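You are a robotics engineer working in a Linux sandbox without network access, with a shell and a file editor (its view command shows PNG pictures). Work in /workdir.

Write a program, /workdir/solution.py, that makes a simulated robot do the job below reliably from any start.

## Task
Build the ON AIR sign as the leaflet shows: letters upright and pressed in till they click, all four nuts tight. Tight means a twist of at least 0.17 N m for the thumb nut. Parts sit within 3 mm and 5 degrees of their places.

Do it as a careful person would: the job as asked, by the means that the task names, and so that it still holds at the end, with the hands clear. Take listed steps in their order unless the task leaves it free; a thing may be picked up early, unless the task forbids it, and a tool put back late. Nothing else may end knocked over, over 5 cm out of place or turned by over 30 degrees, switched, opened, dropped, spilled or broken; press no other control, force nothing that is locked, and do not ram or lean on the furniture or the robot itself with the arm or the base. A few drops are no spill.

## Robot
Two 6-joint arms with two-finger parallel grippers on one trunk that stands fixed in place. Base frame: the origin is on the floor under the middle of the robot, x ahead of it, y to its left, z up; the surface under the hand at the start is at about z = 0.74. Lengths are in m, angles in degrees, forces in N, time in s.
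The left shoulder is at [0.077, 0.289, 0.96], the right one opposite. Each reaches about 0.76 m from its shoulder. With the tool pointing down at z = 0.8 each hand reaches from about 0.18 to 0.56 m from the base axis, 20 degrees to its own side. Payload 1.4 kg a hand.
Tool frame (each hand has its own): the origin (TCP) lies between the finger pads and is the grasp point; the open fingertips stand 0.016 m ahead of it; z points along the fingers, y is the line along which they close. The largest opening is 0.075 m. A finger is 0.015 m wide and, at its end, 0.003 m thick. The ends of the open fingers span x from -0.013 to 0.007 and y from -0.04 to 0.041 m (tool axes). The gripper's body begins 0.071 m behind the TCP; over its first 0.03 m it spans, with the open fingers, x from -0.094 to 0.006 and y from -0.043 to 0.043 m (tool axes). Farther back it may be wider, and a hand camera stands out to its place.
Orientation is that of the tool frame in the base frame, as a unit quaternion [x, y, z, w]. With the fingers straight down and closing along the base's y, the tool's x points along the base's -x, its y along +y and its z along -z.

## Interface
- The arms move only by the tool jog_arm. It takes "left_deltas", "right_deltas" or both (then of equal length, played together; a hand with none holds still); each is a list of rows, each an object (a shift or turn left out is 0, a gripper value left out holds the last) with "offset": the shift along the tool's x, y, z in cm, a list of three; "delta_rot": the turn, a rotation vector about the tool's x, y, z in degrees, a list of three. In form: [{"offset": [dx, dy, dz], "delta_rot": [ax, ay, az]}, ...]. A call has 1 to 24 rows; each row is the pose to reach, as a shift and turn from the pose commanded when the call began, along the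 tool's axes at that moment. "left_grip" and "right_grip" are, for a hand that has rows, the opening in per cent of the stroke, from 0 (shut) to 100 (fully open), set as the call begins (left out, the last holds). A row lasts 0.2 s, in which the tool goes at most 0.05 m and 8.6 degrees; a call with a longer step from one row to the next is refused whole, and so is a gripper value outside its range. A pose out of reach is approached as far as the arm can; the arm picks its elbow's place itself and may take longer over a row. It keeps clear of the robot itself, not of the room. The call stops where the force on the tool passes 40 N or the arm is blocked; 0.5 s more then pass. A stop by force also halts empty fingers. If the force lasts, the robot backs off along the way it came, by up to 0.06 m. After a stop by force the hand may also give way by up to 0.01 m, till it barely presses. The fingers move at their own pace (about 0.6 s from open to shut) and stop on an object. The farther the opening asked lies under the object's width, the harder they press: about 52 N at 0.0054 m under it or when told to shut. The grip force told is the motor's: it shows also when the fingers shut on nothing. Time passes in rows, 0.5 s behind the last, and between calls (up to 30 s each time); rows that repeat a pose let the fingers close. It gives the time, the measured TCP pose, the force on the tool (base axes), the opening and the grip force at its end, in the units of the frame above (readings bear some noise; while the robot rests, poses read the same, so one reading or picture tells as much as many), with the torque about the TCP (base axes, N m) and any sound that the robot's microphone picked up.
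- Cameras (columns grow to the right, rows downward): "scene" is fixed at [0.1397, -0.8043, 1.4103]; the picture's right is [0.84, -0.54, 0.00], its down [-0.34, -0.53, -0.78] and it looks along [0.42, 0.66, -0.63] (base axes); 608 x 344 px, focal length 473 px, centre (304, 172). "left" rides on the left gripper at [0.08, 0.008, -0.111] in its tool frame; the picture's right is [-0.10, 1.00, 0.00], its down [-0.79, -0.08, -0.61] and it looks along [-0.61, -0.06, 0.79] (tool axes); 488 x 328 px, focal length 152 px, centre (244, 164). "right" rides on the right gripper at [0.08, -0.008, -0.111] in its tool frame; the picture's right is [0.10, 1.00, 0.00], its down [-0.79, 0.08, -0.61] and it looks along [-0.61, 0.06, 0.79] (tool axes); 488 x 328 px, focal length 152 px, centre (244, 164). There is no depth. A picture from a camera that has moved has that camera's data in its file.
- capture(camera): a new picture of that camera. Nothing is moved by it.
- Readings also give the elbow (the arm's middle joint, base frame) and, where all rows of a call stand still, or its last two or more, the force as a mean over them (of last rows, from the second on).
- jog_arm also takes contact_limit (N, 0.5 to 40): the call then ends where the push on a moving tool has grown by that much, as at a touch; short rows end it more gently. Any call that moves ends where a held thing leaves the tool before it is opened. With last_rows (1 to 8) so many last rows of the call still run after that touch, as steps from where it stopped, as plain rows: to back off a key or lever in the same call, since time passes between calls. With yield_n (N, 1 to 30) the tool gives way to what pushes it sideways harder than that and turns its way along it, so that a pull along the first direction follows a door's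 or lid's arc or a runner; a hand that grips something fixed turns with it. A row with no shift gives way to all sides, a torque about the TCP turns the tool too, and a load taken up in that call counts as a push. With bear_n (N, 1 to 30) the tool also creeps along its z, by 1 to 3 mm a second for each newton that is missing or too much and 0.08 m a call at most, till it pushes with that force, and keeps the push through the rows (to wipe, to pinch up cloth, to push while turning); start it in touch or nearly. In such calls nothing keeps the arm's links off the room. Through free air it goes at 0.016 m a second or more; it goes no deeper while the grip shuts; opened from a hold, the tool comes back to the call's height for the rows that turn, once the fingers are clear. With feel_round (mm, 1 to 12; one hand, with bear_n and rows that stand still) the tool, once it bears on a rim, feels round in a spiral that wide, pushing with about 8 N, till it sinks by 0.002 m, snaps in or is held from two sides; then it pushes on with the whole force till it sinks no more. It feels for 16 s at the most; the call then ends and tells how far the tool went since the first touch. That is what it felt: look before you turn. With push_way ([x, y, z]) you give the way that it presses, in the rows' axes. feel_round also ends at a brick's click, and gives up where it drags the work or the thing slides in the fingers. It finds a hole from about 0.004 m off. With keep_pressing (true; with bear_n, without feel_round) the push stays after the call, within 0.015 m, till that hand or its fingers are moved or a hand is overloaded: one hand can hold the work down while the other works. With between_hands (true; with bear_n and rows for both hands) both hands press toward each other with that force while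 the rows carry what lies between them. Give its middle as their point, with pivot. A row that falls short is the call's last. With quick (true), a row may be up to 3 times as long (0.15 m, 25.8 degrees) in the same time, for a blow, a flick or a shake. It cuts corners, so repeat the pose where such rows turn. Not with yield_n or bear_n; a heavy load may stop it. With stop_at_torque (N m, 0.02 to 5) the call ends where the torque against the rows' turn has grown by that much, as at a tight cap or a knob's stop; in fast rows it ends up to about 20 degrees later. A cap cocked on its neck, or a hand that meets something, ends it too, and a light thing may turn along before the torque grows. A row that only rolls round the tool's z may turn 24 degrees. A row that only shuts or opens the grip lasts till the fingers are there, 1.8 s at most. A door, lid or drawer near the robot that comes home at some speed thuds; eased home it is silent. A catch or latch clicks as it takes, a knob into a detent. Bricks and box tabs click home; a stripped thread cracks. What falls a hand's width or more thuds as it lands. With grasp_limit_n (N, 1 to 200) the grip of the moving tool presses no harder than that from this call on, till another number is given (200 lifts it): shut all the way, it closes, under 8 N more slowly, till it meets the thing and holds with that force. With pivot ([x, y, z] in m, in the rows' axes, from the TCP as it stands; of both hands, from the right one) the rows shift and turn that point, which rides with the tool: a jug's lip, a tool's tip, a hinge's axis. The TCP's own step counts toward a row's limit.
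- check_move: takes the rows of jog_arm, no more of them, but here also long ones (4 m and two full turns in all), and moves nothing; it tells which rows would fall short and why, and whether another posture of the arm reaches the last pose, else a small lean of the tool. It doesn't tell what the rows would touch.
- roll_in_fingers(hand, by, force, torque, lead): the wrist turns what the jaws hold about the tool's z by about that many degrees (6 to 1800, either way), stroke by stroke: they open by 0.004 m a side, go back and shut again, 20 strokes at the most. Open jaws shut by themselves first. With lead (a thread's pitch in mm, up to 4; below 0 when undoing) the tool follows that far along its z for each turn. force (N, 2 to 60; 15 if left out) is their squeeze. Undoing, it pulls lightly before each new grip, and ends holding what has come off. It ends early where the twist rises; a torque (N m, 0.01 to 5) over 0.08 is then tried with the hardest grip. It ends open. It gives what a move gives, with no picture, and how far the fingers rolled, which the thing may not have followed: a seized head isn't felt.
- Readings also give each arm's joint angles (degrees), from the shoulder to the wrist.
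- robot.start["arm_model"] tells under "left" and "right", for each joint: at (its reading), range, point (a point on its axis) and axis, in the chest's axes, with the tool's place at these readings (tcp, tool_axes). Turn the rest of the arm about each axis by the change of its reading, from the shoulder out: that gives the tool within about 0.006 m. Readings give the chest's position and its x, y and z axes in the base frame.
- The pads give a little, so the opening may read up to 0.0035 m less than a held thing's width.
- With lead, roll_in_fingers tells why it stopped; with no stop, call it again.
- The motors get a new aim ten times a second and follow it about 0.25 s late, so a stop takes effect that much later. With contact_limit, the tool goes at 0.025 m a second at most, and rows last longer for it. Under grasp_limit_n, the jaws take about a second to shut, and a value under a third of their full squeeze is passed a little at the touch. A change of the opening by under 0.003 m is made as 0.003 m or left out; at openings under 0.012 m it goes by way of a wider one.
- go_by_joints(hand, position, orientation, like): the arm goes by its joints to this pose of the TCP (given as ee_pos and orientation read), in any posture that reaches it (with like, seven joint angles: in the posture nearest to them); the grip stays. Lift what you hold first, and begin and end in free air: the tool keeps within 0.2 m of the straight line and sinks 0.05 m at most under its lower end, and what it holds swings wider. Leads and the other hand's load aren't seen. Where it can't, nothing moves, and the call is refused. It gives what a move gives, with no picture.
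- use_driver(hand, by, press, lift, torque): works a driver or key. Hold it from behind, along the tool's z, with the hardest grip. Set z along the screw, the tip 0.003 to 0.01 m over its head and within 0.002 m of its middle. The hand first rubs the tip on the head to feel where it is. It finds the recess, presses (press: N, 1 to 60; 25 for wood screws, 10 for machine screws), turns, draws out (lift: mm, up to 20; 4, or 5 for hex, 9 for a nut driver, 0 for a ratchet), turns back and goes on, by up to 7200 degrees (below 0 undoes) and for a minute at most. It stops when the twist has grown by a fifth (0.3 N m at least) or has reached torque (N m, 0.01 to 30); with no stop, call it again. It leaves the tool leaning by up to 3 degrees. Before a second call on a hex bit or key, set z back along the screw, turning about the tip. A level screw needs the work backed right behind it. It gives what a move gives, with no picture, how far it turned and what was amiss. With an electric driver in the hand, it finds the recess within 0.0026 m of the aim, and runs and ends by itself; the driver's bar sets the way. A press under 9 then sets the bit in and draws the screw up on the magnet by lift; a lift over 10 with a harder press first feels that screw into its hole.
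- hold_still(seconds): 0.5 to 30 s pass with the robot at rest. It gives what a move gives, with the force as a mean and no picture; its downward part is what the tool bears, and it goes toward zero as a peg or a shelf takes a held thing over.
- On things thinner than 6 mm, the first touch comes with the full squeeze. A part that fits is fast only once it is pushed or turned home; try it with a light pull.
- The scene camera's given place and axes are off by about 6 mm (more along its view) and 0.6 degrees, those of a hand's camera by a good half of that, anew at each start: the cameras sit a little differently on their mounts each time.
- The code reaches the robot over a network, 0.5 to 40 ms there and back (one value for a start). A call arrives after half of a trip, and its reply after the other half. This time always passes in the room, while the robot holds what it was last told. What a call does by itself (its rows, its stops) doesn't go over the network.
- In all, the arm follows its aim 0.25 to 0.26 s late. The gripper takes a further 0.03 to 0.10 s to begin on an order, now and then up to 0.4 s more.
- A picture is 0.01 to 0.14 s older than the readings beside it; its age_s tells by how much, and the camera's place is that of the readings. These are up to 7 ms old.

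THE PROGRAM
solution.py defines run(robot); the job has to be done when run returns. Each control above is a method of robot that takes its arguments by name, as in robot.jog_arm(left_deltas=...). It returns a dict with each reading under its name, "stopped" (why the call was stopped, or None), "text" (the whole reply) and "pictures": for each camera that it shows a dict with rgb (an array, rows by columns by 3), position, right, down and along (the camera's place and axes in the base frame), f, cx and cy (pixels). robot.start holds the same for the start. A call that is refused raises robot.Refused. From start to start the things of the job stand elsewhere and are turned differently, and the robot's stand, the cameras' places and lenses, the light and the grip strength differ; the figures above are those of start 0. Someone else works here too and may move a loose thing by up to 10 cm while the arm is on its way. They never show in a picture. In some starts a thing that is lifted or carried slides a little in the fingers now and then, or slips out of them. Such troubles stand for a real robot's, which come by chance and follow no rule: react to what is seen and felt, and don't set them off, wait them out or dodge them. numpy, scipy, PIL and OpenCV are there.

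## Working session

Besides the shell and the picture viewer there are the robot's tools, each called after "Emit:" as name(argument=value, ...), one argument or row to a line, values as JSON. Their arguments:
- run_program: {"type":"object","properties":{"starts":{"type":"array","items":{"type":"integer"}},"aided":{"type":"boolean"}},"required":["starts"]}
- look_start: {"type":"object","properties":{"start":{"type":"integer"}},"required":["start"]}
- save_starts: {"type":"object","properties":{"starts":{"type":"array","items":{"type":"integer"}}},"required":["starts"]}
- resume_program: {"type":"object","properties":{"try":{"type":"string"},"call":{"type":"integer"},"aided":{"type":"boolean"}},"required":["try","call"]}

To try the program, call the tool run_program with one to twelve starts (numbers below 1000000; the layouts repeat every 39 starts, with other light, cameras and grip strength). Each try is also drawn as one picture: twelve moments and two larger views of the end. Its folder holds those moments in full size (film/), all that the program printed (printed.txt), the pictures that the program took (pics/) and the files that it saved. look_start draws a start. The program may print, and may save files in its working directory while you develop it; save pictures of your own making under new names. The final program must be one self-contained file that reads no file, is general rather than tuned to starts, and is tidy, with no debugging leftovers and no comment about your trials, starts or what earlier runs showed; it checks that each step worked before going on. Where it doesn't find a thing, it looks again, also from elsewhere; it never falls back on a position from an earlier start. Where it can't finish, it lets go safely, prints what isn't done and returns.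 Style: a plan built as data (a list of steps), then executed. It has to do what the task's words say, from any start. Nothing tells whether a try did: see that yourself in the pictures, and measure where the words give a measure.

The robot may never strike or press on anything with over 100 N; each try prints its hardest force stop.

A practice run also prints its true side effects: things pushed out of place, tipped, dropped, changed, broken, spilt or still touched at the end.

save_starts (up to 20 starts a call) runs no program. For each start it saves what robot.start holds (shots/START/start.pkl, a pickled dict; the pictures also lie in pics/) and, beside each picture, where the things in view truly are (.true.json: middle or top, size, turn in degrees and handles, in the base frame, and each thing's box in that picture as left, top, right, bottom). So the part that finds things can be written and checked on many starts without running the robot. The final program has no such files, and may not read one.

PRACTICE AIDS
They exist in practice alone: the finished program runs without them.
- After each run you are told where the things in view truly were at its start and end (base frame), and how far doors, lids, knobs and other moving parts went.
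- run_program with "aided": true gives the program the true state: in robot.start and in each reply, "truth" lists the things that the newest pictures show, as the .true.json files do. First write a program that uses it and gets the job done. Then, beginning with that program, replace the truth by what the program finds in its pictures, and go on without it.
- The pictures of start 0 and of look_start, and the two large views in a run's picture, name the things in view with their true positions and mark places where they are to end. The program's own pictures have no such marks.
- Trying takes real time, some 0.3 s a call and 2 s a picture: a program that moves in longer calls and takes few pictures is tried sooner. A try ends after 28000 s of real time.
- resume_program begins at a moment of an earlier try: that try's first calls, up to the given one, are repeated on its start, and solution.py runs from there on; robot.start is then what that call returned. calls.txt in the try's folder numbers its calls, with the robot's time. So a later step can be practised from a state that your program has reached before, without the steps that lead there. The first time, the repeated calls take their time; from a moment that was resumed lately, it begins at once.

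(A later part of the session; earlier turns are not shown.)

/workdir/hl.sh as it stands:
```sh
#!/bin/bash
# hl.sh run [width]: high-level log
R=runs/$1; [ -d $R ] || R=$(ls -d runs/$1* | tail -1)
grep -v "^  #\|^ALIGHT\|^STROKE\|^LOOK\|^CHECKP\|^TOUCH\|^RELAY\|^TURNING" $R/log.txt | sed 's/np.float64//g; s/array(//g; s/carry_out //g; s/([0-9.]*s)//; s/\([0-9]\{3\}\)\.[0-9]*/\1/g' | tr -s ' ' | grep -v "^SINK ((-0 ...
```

Emit:
run_program(
  starts=[40,64,67,69,70,71,75,76],
  aided=true,
)

```text
start 40: the program ran to its end; ended at 1189 s after 756 calls; force stops 0; side effects: none; picture: runs/069_start40/film.png
truly, at the start (base frame, m): sign case middle [0.38, 0.078, 0.768], turned 91.0 degrees; spacer sleeve middle [0.544, -0.006, 0.75], turned -109.0 degrees; spacer sleeve middle [0.39, -0.141, 0.75], turned -105.0 degrees; spacer sleeve middle [0.685, -0.145, 0.75], turned -55.0 degrees; spacer sleeve middle [0.239, -0.2, 0.75], turned -16.0 degrees; clear cover middle [0.495, 0.132, 0.802], turned -86.0 degrees; red letter tile middle [0.364, 0.366, 0.749], turned 157.0 degrees; orange letter tile middle [0.475, 0.523, 0.749], turned 161.0 degrees; yellow letter tile middle [0.269, 0.441, 0.749], turned -160.0 degrees; green letter tile middle [0.6, 0.241, 0.749], turned 173.0 degrees; blue letter tile middle [0.58, 0.34, 0.749], turned 37.0 degrees; thumb nut middle [0.55, -0.052, 0.747], turned -68.0 degrees; thumb nut middle [0.296, -0.331, 0.747], turned -96.0 degrees; thumb nut middle [0.496, -0.161, 0.747], turned -159.0 degrees; thumb nut middle [0.389, -0.2, 0.747], turned -60.0 degrees; cover stand middle [0.495, 0.132, 0.752], turned -86.0 degrees
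truly, at the end (base frame, m): sign case middle [0.38, 0.078, 0.768], turned 92.0 degrees; spacer sleeve middle [0.413, 0.241, 0.771], turned 54.0 degrees; spacer sleeve middle [0.349, -0.084, 0.771], turned -95.0 degrees; spacer sleeve middle [0.42, -0.082, 0.771], turned -12.0 degrees; clear cover middle [0.38, 0.078, 0.783], turned -89.0 degrees; red letter tile middle [0.383, -0.038, 0.766], turned 91.0 degrees; orange letter tile middle [0.382, 0.014, 0.766], turned 92.0 degrees; yellow letter tile middle [0.38, 0.09, 0.766], turned 92.0 degrees; green letter tile middle [0.378, 0.142, 0.766], turned 92.0 degrees; blue letter tile middle [0.377, 0.194, 0.766], turned 91.0 degrees; thumb nut middle [0.34, 0.239, 0.799], turned 7.0 degrees; thumb nut middle [0.42, -0.083, 0.799], turned -65.0 degrees; thumb nut middle [0.412, 0.241, 0.799], turned -35.0 degrees; thumb nut middle [0.348, -0.085, 0.799], turned -56.0 degrees; cover stand middle [0.475, 0.137, 0.752], turned -87.0 degrees
Setback (tighten a nut on stud 1): the nut is not where it was
The sign is built.

start 64: the program ran to its end; ended at 1051 s after 647 calls; force stops 0; side effects: none; picture: runs/069_start64/film.png
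truly, at the start (base frame, m): sign case middle [0.456, -0.107, 0.768], turned 92.0 degrees; spacer sleeve middle [0.357, -0.139, 0.75], turned -7.0 degrees; spacer sleeve middle [0.613, -0.438, 0.75], turned -97.0 degrees; spacer sleeve middle [0.362, -0.445, 0.75], turned 135.0 degrees; spacer sleeve middle [0.701, -0.292, 0.75], turned -170.0 degrees; clear cover middle [0.6, -0.074, 0.802], turned -88.0 degrees; red letter tile middle [0.544, 0.291, 0.749], turned 133.0 degrees; orange letter tile middle [0.49, 0.207, 0.749], turned 2.0 degrees; yellow letter tile middle [0.71, -0.033, 0.749], turned -30.0 degrees; green letter tile middle [0.343, 0.024, 0.749], turned -48.0 degrees; blue letter tile middle [0.375, 0.144, 0.749], turned -111.0 degrees; thumb nut middle [0.559, -0.462, 0.747], turned -110.0 degrees; thumb nut middle [0.404, -0.4, 0.747], turned 125.0 degrees; thumb nut middle [0.67, 0.1, 0.747], turned 154.0 degrees; thumb nut middle [0.569, -0.395, 0.747], turned -92.0 degrees; cover stand middle [0.6, -0.074, 0.752], turned -88.0 degrees
truly, at the end (base frame, m): sign case middle [0.457, -0.107, 0.768], turned 91.0 degrees; spacer sleeve middle [0.496, -0.268, 0.771], turned -35.0 degrees; spacer sleeve middle [0.416, 0.054, 0.771], turned -39.0 degrees; spacer sleeve middle [0.425, -0.269, 0.771], turned 161.0 degrees; spacer sleeve middle [0.488, 0.056, 0.771], turned 176.0 degrees; clear cover middle [0.456, -0.106, 0.783], turned -88.0 degrees; red letter tile middle [0.46, -0.223, 0.766], turned 92.0 degrees; orange letter tile middle [0.458, -0.171, 0.766], turned 91.0 degrees; yellow letter tile middle [0.456, -0.095, 0.766], turned 91.0 degrees; green letter tile middle [0.455, -0.043, 0.766], turned -89.0 degrees; blue letter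 tile middle [0.454, 0.009, 0.766], turned 92.0 degrees; thumb nut middle [0.417, 0.054, 0.799], turned -34.0 degrees; thumb nut middle [0.425, -0.27, 0.799], turned 140.0 degrees; thumb nut middle [0.489, 0.056, 0.799], turned 23.0 degrees; thumb nut middle [0.497, -0.268, 0.799], turned 26.0 degrees
The sign is built.

start 67: the program ran to its end; ended at 1282 s after 801 calls; force stops 0; side effects: none; picture: runs/069_start67/film.png
truly, at the start (base frame, m): sign case middle [0.397, -0.146, 0.768], turned -94.0 degrees; spacer sleeve middle [0.573, -0.193, 0.75], turned 96.0 degrees; spacer sleeve middle [0.569, -0.521, 0.75], turned 85.0 degrees; spacer sleeve middle [0.299, -0.196, 0.75], turned -26.0 degrees; spacer sleeve middle [0.453, -0.402, 0.75], turned 69.0 degrees; clear cover middle [0.531, -0.041, 0.802], turned -89.0 degrees; red letter tile middle [0.249, 0.222, 0.749], turned -89.0 degrees; orange letter tile middle [0.254, -0.107, 0.749], turned -7.0 degrees; yellow letter tile middle [0.278, 0.03, 0.749], turned -99.0 degrees; green letter tile middle [0.431, 0.118, 0.749], turned -56.0 degrees; blue letter tile middle [0.257, 0.112, 0.749], turned 27.0 degrees; thumb nut middle [0.589, -0.265, 0.747], turned -9.0 degrees; thumb nut middle [0.501, -0.306, 0.747], turned -178.0 degrees; thumb nut middle [0.303, -0.396, 0.747], turned -122.0 degrees; thumb nut middle [0.241, -0.395, 0.747], turned 42.0 degrees; cover stand middle [0.531, -0.041, 0.752], turned -89.0 degrees
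truly, at the end (base frame, m): sign case middle [0.397, -0.146, 0.768], turned -94.0 degrees; spacer sleeve middle [0.35, -0.305, 0.771], turned -161.0 degrees; spacer sleeve middle [0.422, -0.309, 0.771], turned -158.0 degrees; spacer sleeve middle [0.372, 0.019, 0.771], turned 33.0 degrees; spacer sleeve middle [0.443, 0.013, 0.771], turned -142.0 degrees; clear cover middle [0.397, -0.145, 0.783], turned -94.0 degrees; red letter tile middle [0.405, -0.03, 0.766], turned -94.0 degrees; orange letter tile middle [0.401, -0.082, 0.766], turned 86.0 degrees; yellow letter tile middle [0.396, -0.158, 0.766], turned -94.0 degrees; green letter tile middle [0.393, -0.21, 0.766], turned 86.0 degrees; blue letter tile middle [0.389, -0.262, 0.766], turned -93.0 degrees; thumb nut middle [0.35, -0.305, 0.799], turned 97.0 degrees; thumb nut middle [0.444, 0.013, 0.799], turned 121.0 degrees; thumb nut middle [0.372, 0.018, 0.799], turned -72.0 degrees; thumb nut middle [0.422, -0.31, 0.799], turned 110.0 degrees
Setback (press in the letter O): the O is not where it was
Setback (press in the letter O): no O can be reached
Setback (put a sleeve on stud 3): the sleeve is not in the fingers
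The sign is built.

start 69: the program ran to its end; ended at 1346 s after 804 calls; force stops 1, the hardest at 40 N; side effects: none; picture: runs/069_start69/film.png
truly, at the start (base frame, m): sign case middle [0.468, 0.024, 0.768], turned -87.0 degrees; spacer sleeve middle [0.478, -0.204, 0.75], turned 38.0 degrees; spacer sleeve middle [0.543, -0.202, 0.75], turned -119.0 degrees; spacer sleeve middle [0.542, -0.287, 0.75], turned -44.0 degrees; spacer sleeve middle [0.347, -0.291, 0.75], turned -81.0 degrees; clear cover middle [0.575, 0.007, 0.802], turned -90.0 degrees; red letter tile middle [0.374, 0.264, 0.749], turned -100.0 degrees; orange letter tile middle [0.325, -0.043, 0.749], turned -64.0 degrees; yellow letter tile middle [0.661, 0.035, 0.749], turned 142.0 degrees; green letter tile middle [0.415, 0.439, 0.749], turned -91.0 degrees; blue letter tile middle [0.728, 0.245, 0.749], turned -124.0 degrees; thumb nut middle [0.296, -0.126, 0.747], turned 148.0 degrees; thumb nut middle [0.298, -0.211, 0.747], turned -54.0 degrees; thumb nut middle [0.587, -0.255, 0.747], turned -103.0 degrees; thumb nut middle [0.625, -0.125, 0.747], turned 11.0 degrees; cover stand middle [0.575, 0.007, 0.752], turned -90.0 degrees
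truly, at the end (base frame, m): sign case middle [0.468, 0.023, 0.768], turned -87.0 degrees; spacer sleeve middle [0.424, 0.183, 0.771], turned 101.0 degrees; spacer sleeve middle [0.495, 0.187, 0.771], turned 175.0 degrees; spacer sleeve middle [0.44, -0.14, 0.771], turned -28.0 degrees; spacer sleeve middle [0.512, -0.136, 0.771], turned -79.0 degrees; clear cover middle [0.467, 0.024, 0.783], turned -87.0 degrees; red letter tile middle [0.462, 0.139, 0.766], turned -87.0 degrees; orange letter tile middle [0.465, 0.087, 0.766], turned -87.0 degrees; yellow letter tile middle [0.469, 0.011, 0.766], turned -87.0 degrees; green letter tile middle [0.471, -0.041, 0.766], turned 94.0 degrees; blue letter tile middle [0.474, -0.093, 0.766], turned -87.0 degrees; thumb nut middle [0.496, 0.187, 0.799], turned -169.0 degrees; thumb nut middle [0.512, -0.137, 0.799], turned -22.0 degrees; thumb nut middle [0.44, -0.14, 0.799], turned -171.0 degrees; thumb nut middle [0.424, 0.183, 0.799], turned 90.0 degrees
Setback (find the case and the parts): the case is not to be seen
Setback (press in the letter A): the arm does not come to its place
The sign is built.

start 70: the program ran to its end; ended at 1436 s after 768 calls; force stops 0; side effects: none; picture: runs/069_start70/film.png
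truly, at the start (base frame, m): sign case middle [0.35, -0.062, 0.768], turned -87.0 degrees; spacer sleeve middle [0.209, -0.034, 0.75], turned 165.0 degrees; spacer sleeve middle [0.235, -0.103, 0.75], turned -77.0 degrees; spacer sleeve middle [0.513, -0.281, 0.75], turned -4.0 degrees; spacer sleeve middle [0.2, -0.21, 0.75], turned -163.0 degrees; clear cover middle [0.497, -0.041, 0.802], turned -107.0 degrees; red letter tile middle [0.317, 0.339, 0.749], turned -175.0 degrees; orange letter tile middle [0.247, 0.22, 0.749], turned 159.0 degrees; yellow letter tile middle [0.554, 0.212, 0.749], turned 140.0 degrees; green letter tile middle [0.445, 0.244, 0.749], turned 176.0 degrees; blue letter tile middle [0.469, 0.387, 0.749], turned -79.0 degrees; thumb nut middle [0.319, -0.458, 0.747], turned -47.0 degrees; thumb nut middle [0.301, -0.36, 0.747], turned 136.0 degrees; thumb nut middle [0.611, -0.423, 0.747], turned 22.0 degrees; thumb nut middle [0.185, -0.387, 0.747], turned 121.0 degrees; cover stand middle [0.497, -0.041, 0.752], turned -107.0 degrees
truly, at the end (base frame, m): sign case middle [0.35, -0.062, 0.768], turned -87.0 degrees; spacer sleeve middle [0.306, 0.097, 0.771], turned 158.0 degrees; spacer sleeve middle [0.377, 0.101, 0.771], turned 10.0 degrees; spacer sleeve middle [0.437, -0.066, 0.75], turned 45.0 degrees; spacer sleeve middle [0.285, -0.168, 0.748], turned 144.0 degrees; clear cover middle [0.497, -0.041, 0.802], turned -107.0 degrees; red letter tile middle [0.344, 0.053, 0.766], turned 93.0 degrees; orange letter tile middle [0.347, 0.002, 0.766], turned 93.0 degrees; yellow letter tile middle [0.351, -0.074, 0.766], turned -87.0 degrees; green letter tile middle [0.354, -0.126, 0.766], turned 94.0 degrees; blue letter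 tile middle [0.357, -0.178, 0.766], turned -86.0 degrees; thumb nut middle [0.319, -0.458, 0.747], turned -47.0 degrees; thumb nut middle [0.301, -0.36, 0.747], turned 136.0 degrees; thumb nut middle [0.611, -0.423, 0.747], turned 22.0 degrees; thumb nut middle [0.185, -0.387, 0.747], turned 121.0 degrees
Setback (put a sleeve on stud 1): dropped
Setback (put a sleeve on stud 2): dropped
Setback (put a sleeve on stud 3): dropped
Setback (put a sleeve on stud 3): the fallen sleeve cannot be taken
Setback (put a sleeve on stud 3): the sleeve is not in the fingers
Setback (put a sleeve on stud 3): the fallen sleeve cannot be taken
Setback (put a sleeve on stud 3): the sleeve is not in the fingers
Setback (put a sleeve on stud 3): the sleeve is not in the fingers
Setback (put a sleeve on stud 3): the fallen sleeve cannot be taken
Setback (put a sleeve on stud 3): the sleeve is not in the fingers
Not done: put a sleeve on stud 3; put a sleeve on stud 4; lay the cover over the studs; tighten a nut on stud 1; tighten a nut on stud 2; tighten a nut on stud 3; tighten a nut on stud 4

start 71: the program ran to its end; ended at 1681 s after 918 calls; force stops 0; side effects: none; picture: runs/069_start71/film.png
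truly, at the start (base frame, m): sign case middle [0.35, -0.12, 0.768], turned -93.0 degrees; spacer sleeve middle [0.255, -0.173, 0.75], turned -95.0 degrees; spacer sleeve middle [0.396, -0.37, 0.75], turned 130.0 degrees; spacer sleeve middle [0.566, -0.27, 0.75], turned -74.0 degrees; spacer sleeve middle [0.194, -0.376, 0.75], turned -47.0 degrees; clear cover middle [0.486, -0.203, 0.802], turned -89.0 degrees; red letter tile middle [0.473, 0.107, 0.749], turned -2.0 degrees; orange letter tile middle [0.566, -0.074, 0.749], turned -159.0 degrees; yellow letter tile middle [0.288, 0.182, 0.749], turned 157.0 degrees; green letter tile middle [0.382, 0.273, 0.749], turned -161.0 degrees; blue letter tile middle [0.226, 0.001, 0.749], turned 174.0 degrees; thumb nut middle [0.192, -0.242, 0.747], turned 66.0 degrees; thumb nut middle [0.242, -0.087, 0.747], turned 5.0 degrees; thumb nut middle [0.358, -0.412, 0.747], turned -85.0 degrees; thumb nut middle [0.308, -0.389, 0.747], turned 103.0 degrees; cover stand middle [0.486, -0.203, 0.752], turned -89.0 degrees
truly, at the end (base frame, m): sign case middle [0.35, -0.12, 0.768], turned -93.0 degrees; spacer sleeve middle [0.393, 0.041, 0.771], turned -98.0 degrees; spacer sleeve middle [0.333, -0.294, 0.769], turned -82.0 degrees; spacer sleeve middle [0.321, 0.043, 0.771], turned 94.0 degrees; spacer sleeve middle [0.379, -0.283, 0.771], turned -166.0 degrees; clear cover middle [0.486, -0.203, 0.802], turned -89.0 degrees; red letter tile middle [0.355, -0.004, 0.766], turned -92.0 degrees; orange letter tile middle [0.353, -0.056, 0.766], turned -93.0 degrees; yellow letter tile middle [0.35, -0.132, 0.766], turned -92.0 degrees; green letter tile middle [0.347, -0.184, 0.766], turned 87.0 degrees; blue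 letter tile middle [0.345, -0.235, 0.766], turned -92.0 degrees; thumb nut middle [0.192, -0.242, 0.747], turned 66.0 degrees; thumb nut middle [0.242, -0.087, 0.747], turned 5.0 degrees; thumb nut middle [0.358, -0.412, 0.747], turned -85.0 degrees; thumb nut middle [0.308, -0.389, 0.747], turned 103.0 degrees; cover stand middle [0.486, -0.203, 0.752], turned -89.0 degrees
Setback (press in the letter A): the arm was stopped on its way
Setback (put a sleeve on stud 1): dropped
Setback (put a sleeve on stud 2): dropped
Setback (put a sleeve on stud 3): dropped
Setback (put a sleeve on stud 4): dropped
Setback (put a sleeve on stud 4): the fallen sleeve is not where it was
Setback (put a sleeve on stud 4): the fallen sleeve cannot be taken
Setback (put a sleeve on stud 4): the fallen sleeve cannot be taken
Setback (put a sleeve on stud 4): the sleeve is not in the fingers
Setback (put a sleeve on stud 4): the arm was stopped on its way
Setback (put a sleeve on stud 4): the sleeve is not in the fingers
Setback (put a sleeve on stud 4): the fallen sleeve cannot be taken
Not done: put a sleeve on stud 4; lay the cover over the studs; tighten a nut on stud 1; tighten a nut on stud 2; tighten a nut on stud 3; tighten a nut on stud 4

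start 75: the program ran to its end; ended at 1874 s after 1068 calls; force stops 0; side effects: none; picture: runs/069_start75/film.png
truly, at the start (base frame, m): sign case middle [0.355, -0.203, 0.768], turned -98.0 degrees; spacer sleeve middle [0.496, -0.333, 0.75], turned -46.0 degrees; spacer sleeve middle [0.475, -0.45, 0.75], turned 70.0 degrees; spacer sleeve middle [0.272, -0.421, 0.75], turned -114.0 degrees; spacer sleeve middle [0.522, -0.491, 0.75], turned 39.0 degrees; clear cover middle [0.497, -0.109, 0.802], turned -94.0 degrees; red letter tile middle [0.46, 0.29, 0.749], turned -46.0 degrees; orange letter tile middle [0.273, 0.213, 0.749], turned 42.0 degrees; yellow letter tile middle [0.572, 0.111, 0.749], turned 33.0 degrees; green letter tile middle [0.363, 0.134, 0.749], turned 142.0 degrees; blue letter tile middle [0.492, 0.141, 0.749], turned 129.0 degrees; thumb nut middle [0.552, -0.341, 0.747], turned -92.0 degrees; thumb nut middle [0.388, -0.506, 0.747], turned 103.0 degrees; thumb nut middle [0.519, -0.427, 0.747], turned -112.0 degrees; thumb nut middle [0.344, -0.421, 0.747], turned 168.0 degrees; cover stand middle [0.497, -0.109, 0.752], turned -94.0 degrees
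truly, at the end (base frame, m): sign case middle [0.355, -0.203, 0.768], turned -98.0 degrees; spacer sleeve middle [0.343, -0.037, 0.771], turned 86.0 degrees; spacer sleeve middle [0.297, -0.358, 0.771], turned 141.0 degrees; spacer sleeve middle [0.414, -0.047, 0.771], turned -16.0 degrees; spacer sleeve middle [0.367, -0.369, 0.771], turned 74.0 degrees; clear cover middle [0.356, -0.204, 0.783], turned -98.0 degrees; red letter tile middle [0.372, -0.089, 0.766], turned -98.0 degrees; orange letter tile middle [0.364, -0.14, 0.766], turned 82.0 degrees; yellow letter tile middle [0.354, -0.215, 0.766], turned -98.0 degrees; green letter tile middle [0.346, -0.267, 0.766], turned -98.0 degrees; blue letter tile middle [0.339, -0.318, 0.766], turned -99.0 degrees; thumb nut middle [0.297, -0.359, 0.799], turned -75.0 degrees; thumb nut middle [0.414, -0.048, 0.799], turned 171.0 degrees; thumb nut middle [0.368, -0.369, 0.799], turned -123.0 degrees; thumb nut middle [0.343, -0.038, 0.799], turned -106.0 degrees; cover stand middle [0.495, -0.108, 0.752], turned -93.0 degrees
Setback (press in the letter N): the N is not where it was
Setback (put a sleeve on stud 1): dropped
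Setback (put a sleeve on stud 2): dropped
Setback (put a sleeve on stud 3): dropped
Setback (put a sleeve on stud 4): no clear way
Setback (lay the cover over the studs): the cover is not seen where it should be
Setback (lay the cover over the studs): the cover is not seen where it should be
Setback (tighten a nut on stud 1): dropped
Setback (tighten a nut on stud 2): dropped
Setback (tighten a nut on stud 3): dropped
Setback (tighten a nut on stud 4): dropped
The sign is built.

start 76: the program ran to its end; ended at 2434 s after 1432 calls; force stops 0; side effects: none; picture: runs/069_start76/film.png
truly, at the start (base frame, m): sign case middle [0.47, -0.072, 0.768], turned -88.0 degrees; spacer sleeve middle [0.278, -0.032, 0.75], turned 29.0 degrees; spacer sleeve middle [0.598, -0.357, 0.75], turned -51.0 degrees; spacer sleeve middle [0.344, -0.444, 0.75], turned 96.0 degrees; spacer sleeve middle [0.559, -0.292, 0.75], turned 156.0 degrees; clear cover middle [0.599, -0.126, 0.802], turned -89.0 degrees; red letter tile middle [0.307, 0.115, 0.749], turned 165.0 degrees; orange letter tile middle [0.382, 0.32, 0.749], turned 74.0 degrees; yellow letter tile middle [0.534, 0.152, 0.749], turned 102.0 degrees; green letter tile middle [0.367, -0.105, 0.749], turned -87.0 degrees; blue letter tile middle [0.341, 0.037, 0.749], turned -118.0 degrees; thumb nut middle [0.34, -0.206, 0.747], turned -6.0 degrees; thumb nut middle [0.635, -0.413, 0.747], turned 17.0 degrees; thumb nut middle [0.497, -0.404, 0.747], turned -179.0 degrees; thumb nut middle [0.48, -0.532, 0.747], turned -80.0 degrees; cover stand middle [0.599, -0.126, 0.752], turned -89.0 degrees
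truly, at the end (base frame, m): sign case middle [0.468, -0.061, 0.768], turned -85.0 degrees; spacer sleeve middle [0.49, 0.104, 0.771], turned -68.0 degrees; spacer sleeve middle [0.418, 0.097, 0.771], turned -3.0 degrees; spacer sleeve middle [0.445, -0.224, 0.771], turned 120.0 degrees; spacer sleeve middle [0.516, -0.219, 0.771], turned -19.0 degrees; clear cover middle [0.468, -0.061, 0.783], turned -85.0 degrees; red letter tile middle [0.459, 0.055, 0.766], turned 95.0 degrees; orange letter tile middle [0.463, 0.003, 0.766], turned -85.0 degrees; yellow letter tile middle [0.469, -0.073, 0.766], turned -86.0 degrees; green letter tile middle [0.473, -0.125, 0.766], turned -85.0 degrees; blue letter tile middle [0.477, -0.176, 0.766], turned -86.0 degrees; thumb nut middle [0.491, 0.104, 0.799], turned 113.0 degrees; thumb nut middle [0.445, -0.225, 0.799], turned 162.0 degrees; thumb nut middle [0.419, 0.098, 0.799], turned -130.0 degrees; thumb nut middle [0.517, -0.219, 0.799], turned -17.0 degrees
Setback (press in the letter R): the R has not clicked
Setback (put a sleeve on stud 1): dropped
Setback (put a sleeve on stud 2): dropped
Setback (put a sleeve on stud 2): the fallen sleeve cannot be taken
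Setback (put a sleeve on stud 3): dropped
Setback (put a sleeve on stud 3): the sleeve does not go onto its place
Setback (put a sleeve on stud 4): dropped
Setback (tighten a nut on stud 1): dropped
Setback (tighten a nut on stud 2): dropped
Setback (tighten a nut on stud 3): dropped
Setback (tighten a nut on stud 4): dropped
Setback (tighten a nut on stud 4): the nut is not in the fingers
The sign is built.
```

```bash
cd /workdir; cp -r src src_069; for s in 40 64 67 69 76; do echo == $s; ./hl.sh 069_start$s 260 | grep "MAKE_ROOM\|DRAG_WAY.*tilt\|SETBACK\|COVERWAY" | grep -v dropped | awk '/DRAG_WAY/{d=$0;next}{if(d)print d;d="";print}' | head -9; done
```

```text
== 40
DRAG_WAY ('sleeve', [ 0.55, -0. ]), (5.5), 'right', 'tilt 63', [45., 0.])) 
MAKE_ROOM True slid [-4.76 69.84 0. ] moved [-15.96 -1.09 0. ] stand [481 198 740 0. 0. 93.52] TRUE cover ([0.473, 0.195, 0.802], -87.0, 90, [0.748, 0.856]) case ([0.38, 0.078, 0.768], 91.0) [([0.477, 0.137, 0.752], -87.0, 0)]
COVERWAY left [ 0. -46.34 0. 20.53 -116 -116 ] 0
SETBACK the nut is not where it was < fit_nut fetch g pick find
== 64
DRAG_WAY ('A', [ 0.73, -0.04]), (16.9), 'right', 'tilt 49', [-40.18, -97.01])) 
MAKE_ROOM True slid [ -2.56 149 0. ] moved [-32. -0.55 0. ] stand [578 69.14 740 0. 0. 93.47] TRUE cover ([0.563, 0.08, 0.801], -88.0, 90, [0.74, 0.862]) case ([0.456, -0.107, 0.768], 92.0) [([0.569, -0.045, 0.752], -87.0, 0)]
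DRAG_WAY ('A', [ 0.73, -0.04]), (13.7), 'right', 'tilt 42', [-40.18, -97.01])) 
COVERWAY left [ 0. -46.72 0. 29.58 110 110 ] 8
== 67
SETBACK the O is not where it was < fit_letter fetch g pick find
MAKE_ROOM False slid [0. 0. 0.] moved [0. 0. 0.] stand [535 3.35 740 0. 0. 93.94] TRUE cover ([0.531, -0.041, 0.802], -89.0, 90, [0.748, 0.856]) case ([0.397, -0.146, 0.768], -94.0) []
SETBACK no O can be reached < fit_letter fetch bring_near
SETBACK the sleeve is not in the fingers < g take g look gauge
DRAG_WAY ('sleeve', [ 0.58, -0.18]), (30.0), 'right', 'tilt 28', [-40.18, -97.01])) 
MAKE_ROOM True slid [ 0. -0. -0.] moved [-31.96 -1.59 0. ] stand [503 -33.45 740 0. 0. 92.83] TRUE cover ([0.498, -0.046, 0.802], -89.0, 90, [0.748, 0.856]) case ([0.397, -0.146, 0.768], -94.0) [([0.498, -0.043, 0.752], -89.0, 0)]
COVERWAY left [-20. -46.72 0. 29.58 110 110 ] 0
== 69
SETBACK the case is not to be seen < run run survey
DRAG_WAY ('A', [0.67, 0.02]), (3.6), 'right', 'tilt 42', [-17.22, -41.57])) 
MAKE_ROOM True slid [ 3.24 189 0. ] moved [-0. 0. 0.] stand [584 171 740 0. 0. 89.8 ] TRUE cover ([0.574, 0.189, 0.8], -90.0, 90, [0.74, 0.859]) case ([0.468, 0.024, 0.768], -87.0) [([0.575, 0.008, 0.752], -90.0, 0)]
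DRAG_WAY ('A', [0.67, 0.02]), (6.0), 'right', 'tilt 56', [ -0., -60.])) 
SETBACK the arm does not come to its place < g pick seize g take
DRAG_WAY ('R', [0.72, 0.3 ]), (10.7), 'left', 'tilt 28', [-63.14, 152])) 
COVERWAY left [-20. -46.78 0. 10.68 122 122] 8
== 76
SETBACK the R has not clicked < run run fit_letter
MAKE_ROOM False slid [0. 0. 0.] moved [0. 0. 0.] stand [ 603 -126 740 0. 0. 90.5 ] TRUE cover ([0.599, -0.126, 0.802], -89.0, 90, [0.748, 0.856]) case ([0.468, -0.061, 0.768], -85.0) [([0.599, -0.126, 0.752], -89.0, 0)]
SETBACK the fallen sleeve cannot be taken < fetch salvage g salvage_way cheapest
SETBACK the sleeve does not go onto its place < fit_sleeve _drop g lower
COVERWAY right [ 0. -46. 0. -0. 127 127] 12
SETBACK the nut is not in the fingers < g take g look gauge
```

```bash
cd /workdir && ./hl.sh 069_start70 150 | grep -v "RECOVERED\|^PICK\|^LOWER\|^SINK\|^SALVAGE_WAY" | sed -n '/STEP 8/,$p' | head -50; echo;  ./hl.sh 069_start71 150 | grep -v "RECOVERED\|^PICK\|^LOWER\|^SINK" | sed -n '/STEP 9/,$p' | head -40
```

```text
=====STEP 8 put a sleeve on stud 3 cpu 104 real 936 sim 829
TAKE ('right', 'sleeve', -17, [ 211, -206 , 742]), 'lean 0') 
DROP sleeve [ 303 -215 845]
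SETBACK dropped < run fit_sleeve _drop
SEE_STRAY_RING [('sleeve', [ 294, -161, 749]), 'lean 87', 2)] 
INSPECT ('sleeve', [ 295, -161, 749]), 'lean 89', [([0.285, -0.168, 0.748], 90)]) 
MAKE_ROOM False slid [0. 0. 0.] moved [0. 0. 0.] stand [507 -32.09 740 0. 0. 74.35] TRUE cover ([0.497, -0.041, 0.802], -107, 90, [0.748, 0.856]) case
SETBACK the fallen sleeve cannot be taken < fetch salvage g salvage_way cheapest
SEE_STRAY_RING [('nut', [ 817, -238, 747 ]), 'lean 0', 1), ('sleeve', [ 326, -230, 750]), 'lean 3', 2)] 
INSPECT ('sleeve', [ 331, -234, 771]), 'lean 90', []) 
INSPECT ('sleeve', [ 330 , -231, 771]), 'lean 91', []) 
SETBACK the sleeve is not in the fingers < g take g look gauge
SEE_STRAY_RING [('sleeve', [413, -52.53, 749]), 'lean 91', 2)] 
INSPECT ('sleeve', [416, -56.73, 771]), 'lean 90', [([0.437, -0.066, 0.75], 0)]) 
INSPECT ('sleeve', [415 , -86.13, 749]), 'lean 90', [([0.437, -0.066, 0.75], 0)]) 
SETBACK the fallen sleeve cannot be taken < fetch salvage g salvage_way cheapest
SEE_STRAY_RING [('sleeve', [ 413 , -104, 749]), 'lean 90', 2)] 
INSPECT ('sleeve', [ 414, -110, 771]), 'lean 91', []) 
INSPECT ('sleeve', [ 411, -111, 771]), 'lean 90', []) 
SETBACK the sleeve is not in the fingers < g take g look gauge
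SEE_STRAY_RING [('sleeve', [412, -83.42, 749]), 'lean 91', 2)] 
INSPECT ('sleeve', [412, -89.6 , 771 ]), 'lean 91', [([0.437, -0.066, 0.75], 0)]) 
INSPECT ('sleeve', [417, -89.57, 771]), 'lean 90', [([0.437, -0.066, 0.75], 0)]) 
SETBACK the sleeve is not in the fingers < g take g look gauge
SEE_STRAY_RING [('sleeve', [ 321, -197, 749]), 'lean 89', 2)] 
INSPECT ('sleeve', [ 328, -203, 771]), 'lean 90', []) 
MAKE_ROOM False slid [0. 0. 0.] moved [0. 0. 0.] stand [506 -31.16 740 0. 0. 74.2 ] TRUE cover ([0.497, -0.041, 0.802], -107, 90, [0.748, 0.856]) case
SETBACK the fallen sleeve cannot be taken < fetch salvage g salvage_way cheapest
SEE_STRAY_RING [('sleeve', [ 361, -248, 749]), 'lean 89', 2)] 
INSPECT ('sleeve', [ 361, -247, 749]), 'lean 91', []) 
INSPECT ('sleeve', [ 360, -246, 749]), 'lean 90', []) 
SETBACK the sleeve is not in the fingers < g take g look gauge

=====STEP 9 put a sleeve on stud 4 cpu 153 real 1294 sim 1135
TAKE ('right', 'sleeve', 0, [ 441 , -228, 741]), 'lean 0') 
DROP sleeve [ 364 -251 834 ]
SETBACK dropped < run fit_sleeve _drop
SEE_STRAY_RING [('nut', [692, 647, 747 ]), 'lean 0', 1), ('sleeve', [ 305 , -298, 749]), 'lean 91', 2)] 
SETBACK the fallen sleeve is not where it was < fit_sleeve fetch salvage g inspect
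SEE_STRAY_RING [('sleeve', [ 344, -304, 771]), 'lean 89', 2)] 
INSPECT ('sleeve', [ 349, -298 , 749]), 'lean 91', [([0.333, -0.294, 0.769], 90), ([0.379, -0.283, 0.771], 180)]) 
MAKE_ROOM False slid [0. 0. 0.] moved [0. 0. 0.] stand [ 497 -205 740 0. 0. 90.82] TRUE cover ([0.486, -0.203, 0.802], -89.0, 90, [0.748, 0.856]) case
SETBACK the fallen sleeve cannot be taken < fetch salvage g salvage_way cheapest
SEE_STRAY_RING [('sleeve', [413, 62.57, 749]), 'lean 90', 2)] 
INSPECT ('sleeve', [413, 61.69, 749]), 'lean 90', [([0.393, 0.041, 0.771], 0)]) 
MAKE_ROOM False slid [0. 0. 0.] moved [0. 0. 0.] stand [ 497 -205 740 0. 0. 90.85] TRUE cover ([0.486, -0.203, 0.802], -89.0, 90, [0.748, 0.856]) case
SETBACK the fallen sleeve cannot be taken < fetch salvage g salvage_way cheapest
SEE_STRAY_RING [('sleeve', [416, -13.33, 749]), 'lean 90', 2)] 
INSPECT ('sleeve', [416, -20.37, 771]), 'lean 91', []) 
SALVAGE_WAY ('right', 47, 0.018) 
INSPECT ('sleeve', [418, -13.89, 771]), 'lean 91', []) 
SALVAGE_WAY ('right', 40, 0.018) 
SETBACK the sleeve is not in the fingers < g take g look gauge
SEE_STRAY_RING [('sleeve', [167, 430, 749]), 'lean 90', 2)] 
INSPECT ('sleeve', [179, 431, 749]), 'lean 90', []) 
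SALVAGE_WAY ('left', -33, 0.018) 
SETBACK the arm was stopped on its way < fit_sleeve fetch salvage travel go
SEE_STRAY_RING [('sleeve', [416, -58.4 , 749]), 'lean 90', 2)] 
INSPECT ('sleeve', [417, -63.05, 771]), 'lean 90', []) 
SALVAGE_WAY ('left', 40, 0.018) 
INSPECT ('sleeve', [417, -66.53, 771]), 'lean 89', []) 
SALVAGE_WAY ('left', 40, 0.018) 
SETBACK the sleeve is not in the fingers < g take g look gauge
SEE_STRAY_RING [('sleeve', [ 416, -201, 771]), 'lean 90', 2)] 
INSPECT ('sleeve', [ 425, -189, 749]), 'lean 90', []) 
SALVAGE_WAY ('right', 25, 0.02) 
INSPECT ('sleeve', [ 415 , -186 , 749]), 'lean 90', []) 
SETBACK the fallen sleeve cannot be taken < fetch salvage g salvage_way cheapest
```

```bash
cd /workdir && sed -n '/^class View/,/^class Marks/p' src/b_vision.py | grep -v '^$' | head -62; grep -n "CHECKPOINT r" runs/069_start70/log.txt | sed -n 3,5p;  grep -n "CHECKPOINT r" runs/069_start71/log.txt | sed -n 5,8p; grep -n "^CASE\|^POCKET" src/a_geometry.py
```

```text
class View:
    """A hand camera's picture, white-balanced on the table, and the pose it was taken from."""
    def __init__(self, picture, camera, tool, opening, joints=None, slack=0.0):
        self.camera, self.tool, self.opening, self.joints, self.slack = camera, tool, opening, joints, slack
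        self.focus = picture["f"]
        self.centre = np.array([picture["cx"], picture["cy"]]) - 0.5
        raw = np.asarray(picture["rgb"], np.float32)
        self.height, self.width = raw.shape[:2]
        self.gripper = np.zeros(raw.shape[:2], np.uint8)
        for shape in [on_finger(FINGER, sign, opening) for sign in (-1, 1)] + [GRIPPER_BODY]:
            self.blot(self.gripper, carry(tool, shape))
        self.rgb = raw / self.table_colour(raw)
        self.grey = self.rgb.mean(axis=2)
    def table_colour(self, raw):
        grid = np.mgrid[0.2:0.72:0.01, -0.6:0.6:0.01, TABLE:TABLE + 0.001].reshape(3, -1).T
        pixels = self.project(grid)
        pixels = pixels[self.sees(pixels, self.gripper)]
        colours = self.sample(raw, pixels) if len(pixels) > 30 else raw[::4, ::4].reshape(-1, 3)
        low, high = np.percentile(colours.min(axis=1), (60, 90))
        bright = (colours.min(axis=1) >= low) & (colours.min(axis=1) <= high)
        return np.maximum(np.median(colours[bright], axis=0), 40).astype(np.float32)
    def project(self, points):
        local = (np.asarray(points) - place_of(self.camera)) @ self.camera[:3, :3]
        depth = local[..., 2:]
        pixels = np.clip(local[..., :2] / np.maximum(depth, 1e-4) * self.focus, -1e4, 1e4) + self.centre
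        return np.where(depth > 0.01, pixels, -1e4)
    def on_plane(self, pixel, z):
        ray = self.camera[:3, :3] @ np.append((pixel - self.centre) / self.focus, 1)
        return place_of(self.camera) + ray * (z - self.camera[2, 3]) / ray[2]
    def window(self, points):
        """The pixels of a box round some points, and their lines of sight."""
        outer = self.project(points).clip(-50, (self.width + 50, self.height + 50))
        pixels = np.stack(np.meshgrid(*(np.arange(int(a) - 1, int(b) + 3) for a, b in zip(outer.min(axis=0), outer.max(axis=0)))), axis=-1)
        rays = np.dstack([(pixels - self.centre) / self.focus, np.ones(pixels.shape[:2])]) @ self.camera[:3, :3].T
        return pixels, rays / norm(rays)[..., None]
    def sees(self, pixels, hidden, border=2):
        column, row = np.moveaxis(np.rint(pixels).astype(int), -1, 0)
        inside = (column >= border) & (column < self.width - border) & (row >= border) & (row < self.height - border)
        return inside & (hidden[row.clip(0, self.height - 1), column.clip(0, self.width - 1)] == 0)
    def sharpness(self, point):
        """Pixels per millimetre on a level surface at a point, in the worse direction."""
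        pixels = self.project(point + np.array([(0, 0, 0), (1e-3, 0, 0), (0, 1e-3, 0)]))
        return np.linalg.svd(pixels[1:] - pixels[0], compute_uv=False)[1]
    def blot(self, mask, corners, border=2):
        """Marks a convex thing in a mask."""
        pixels = self.project(corners)
        if pixels.min() > -5e3:
            hull = cv2.convexHull(np.rint(pixels).astype(np.int32))
            cv2.fillConvexPoly(mask, hull, 1)
            cv2.polylines(mask, [hull], True, 1, 2 * border + 1)
    def hiding(self, shapes):
        """The mask of what the gripper and these convex things hide."""
        mask = self.gripper.copy()
        for corners in shapes:
            self.blot(mask, corners)
        return mask
    @staticmethod
    def sample(image, pixels):
        flat = pixels.reshape(-1, 2).astype(np.float32)
        rows = np.resize(flat, (len(flat) // 1024 + 1, 1024, 2))
        values = cv2.remap(image, rows, None, cv2.INTER_CUBIC, borderMode=cv2.BORDER_REPLICATE)
        return values.reshape((-1,) + image.shape[2:])[:len(flat)].reshape(pixels.shape[:-1] + image.shape[2:])
808:CHECKPOINT r508 508
857:CHECKPOINT r538 538
924:CHECKPOINT r579 579
1101:CHECKPOINT r680 680
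1148:CHECKPOINT r710 710
1196:CHECKPOINT r739 739
1244:CHECKPOINT r768 768
124:CASE_TOP = 0.022
125:CASE = box_corners((-0.180, -0.054, 0.0043), (0.180, 0.054, CASE_TOP))
126:POCKET_FLOOR = 0.018
127:POCKETS = {"O": -0.116, "N": -0.064, "A": 0.012, "I": 0.064, "R": 0.116}
```

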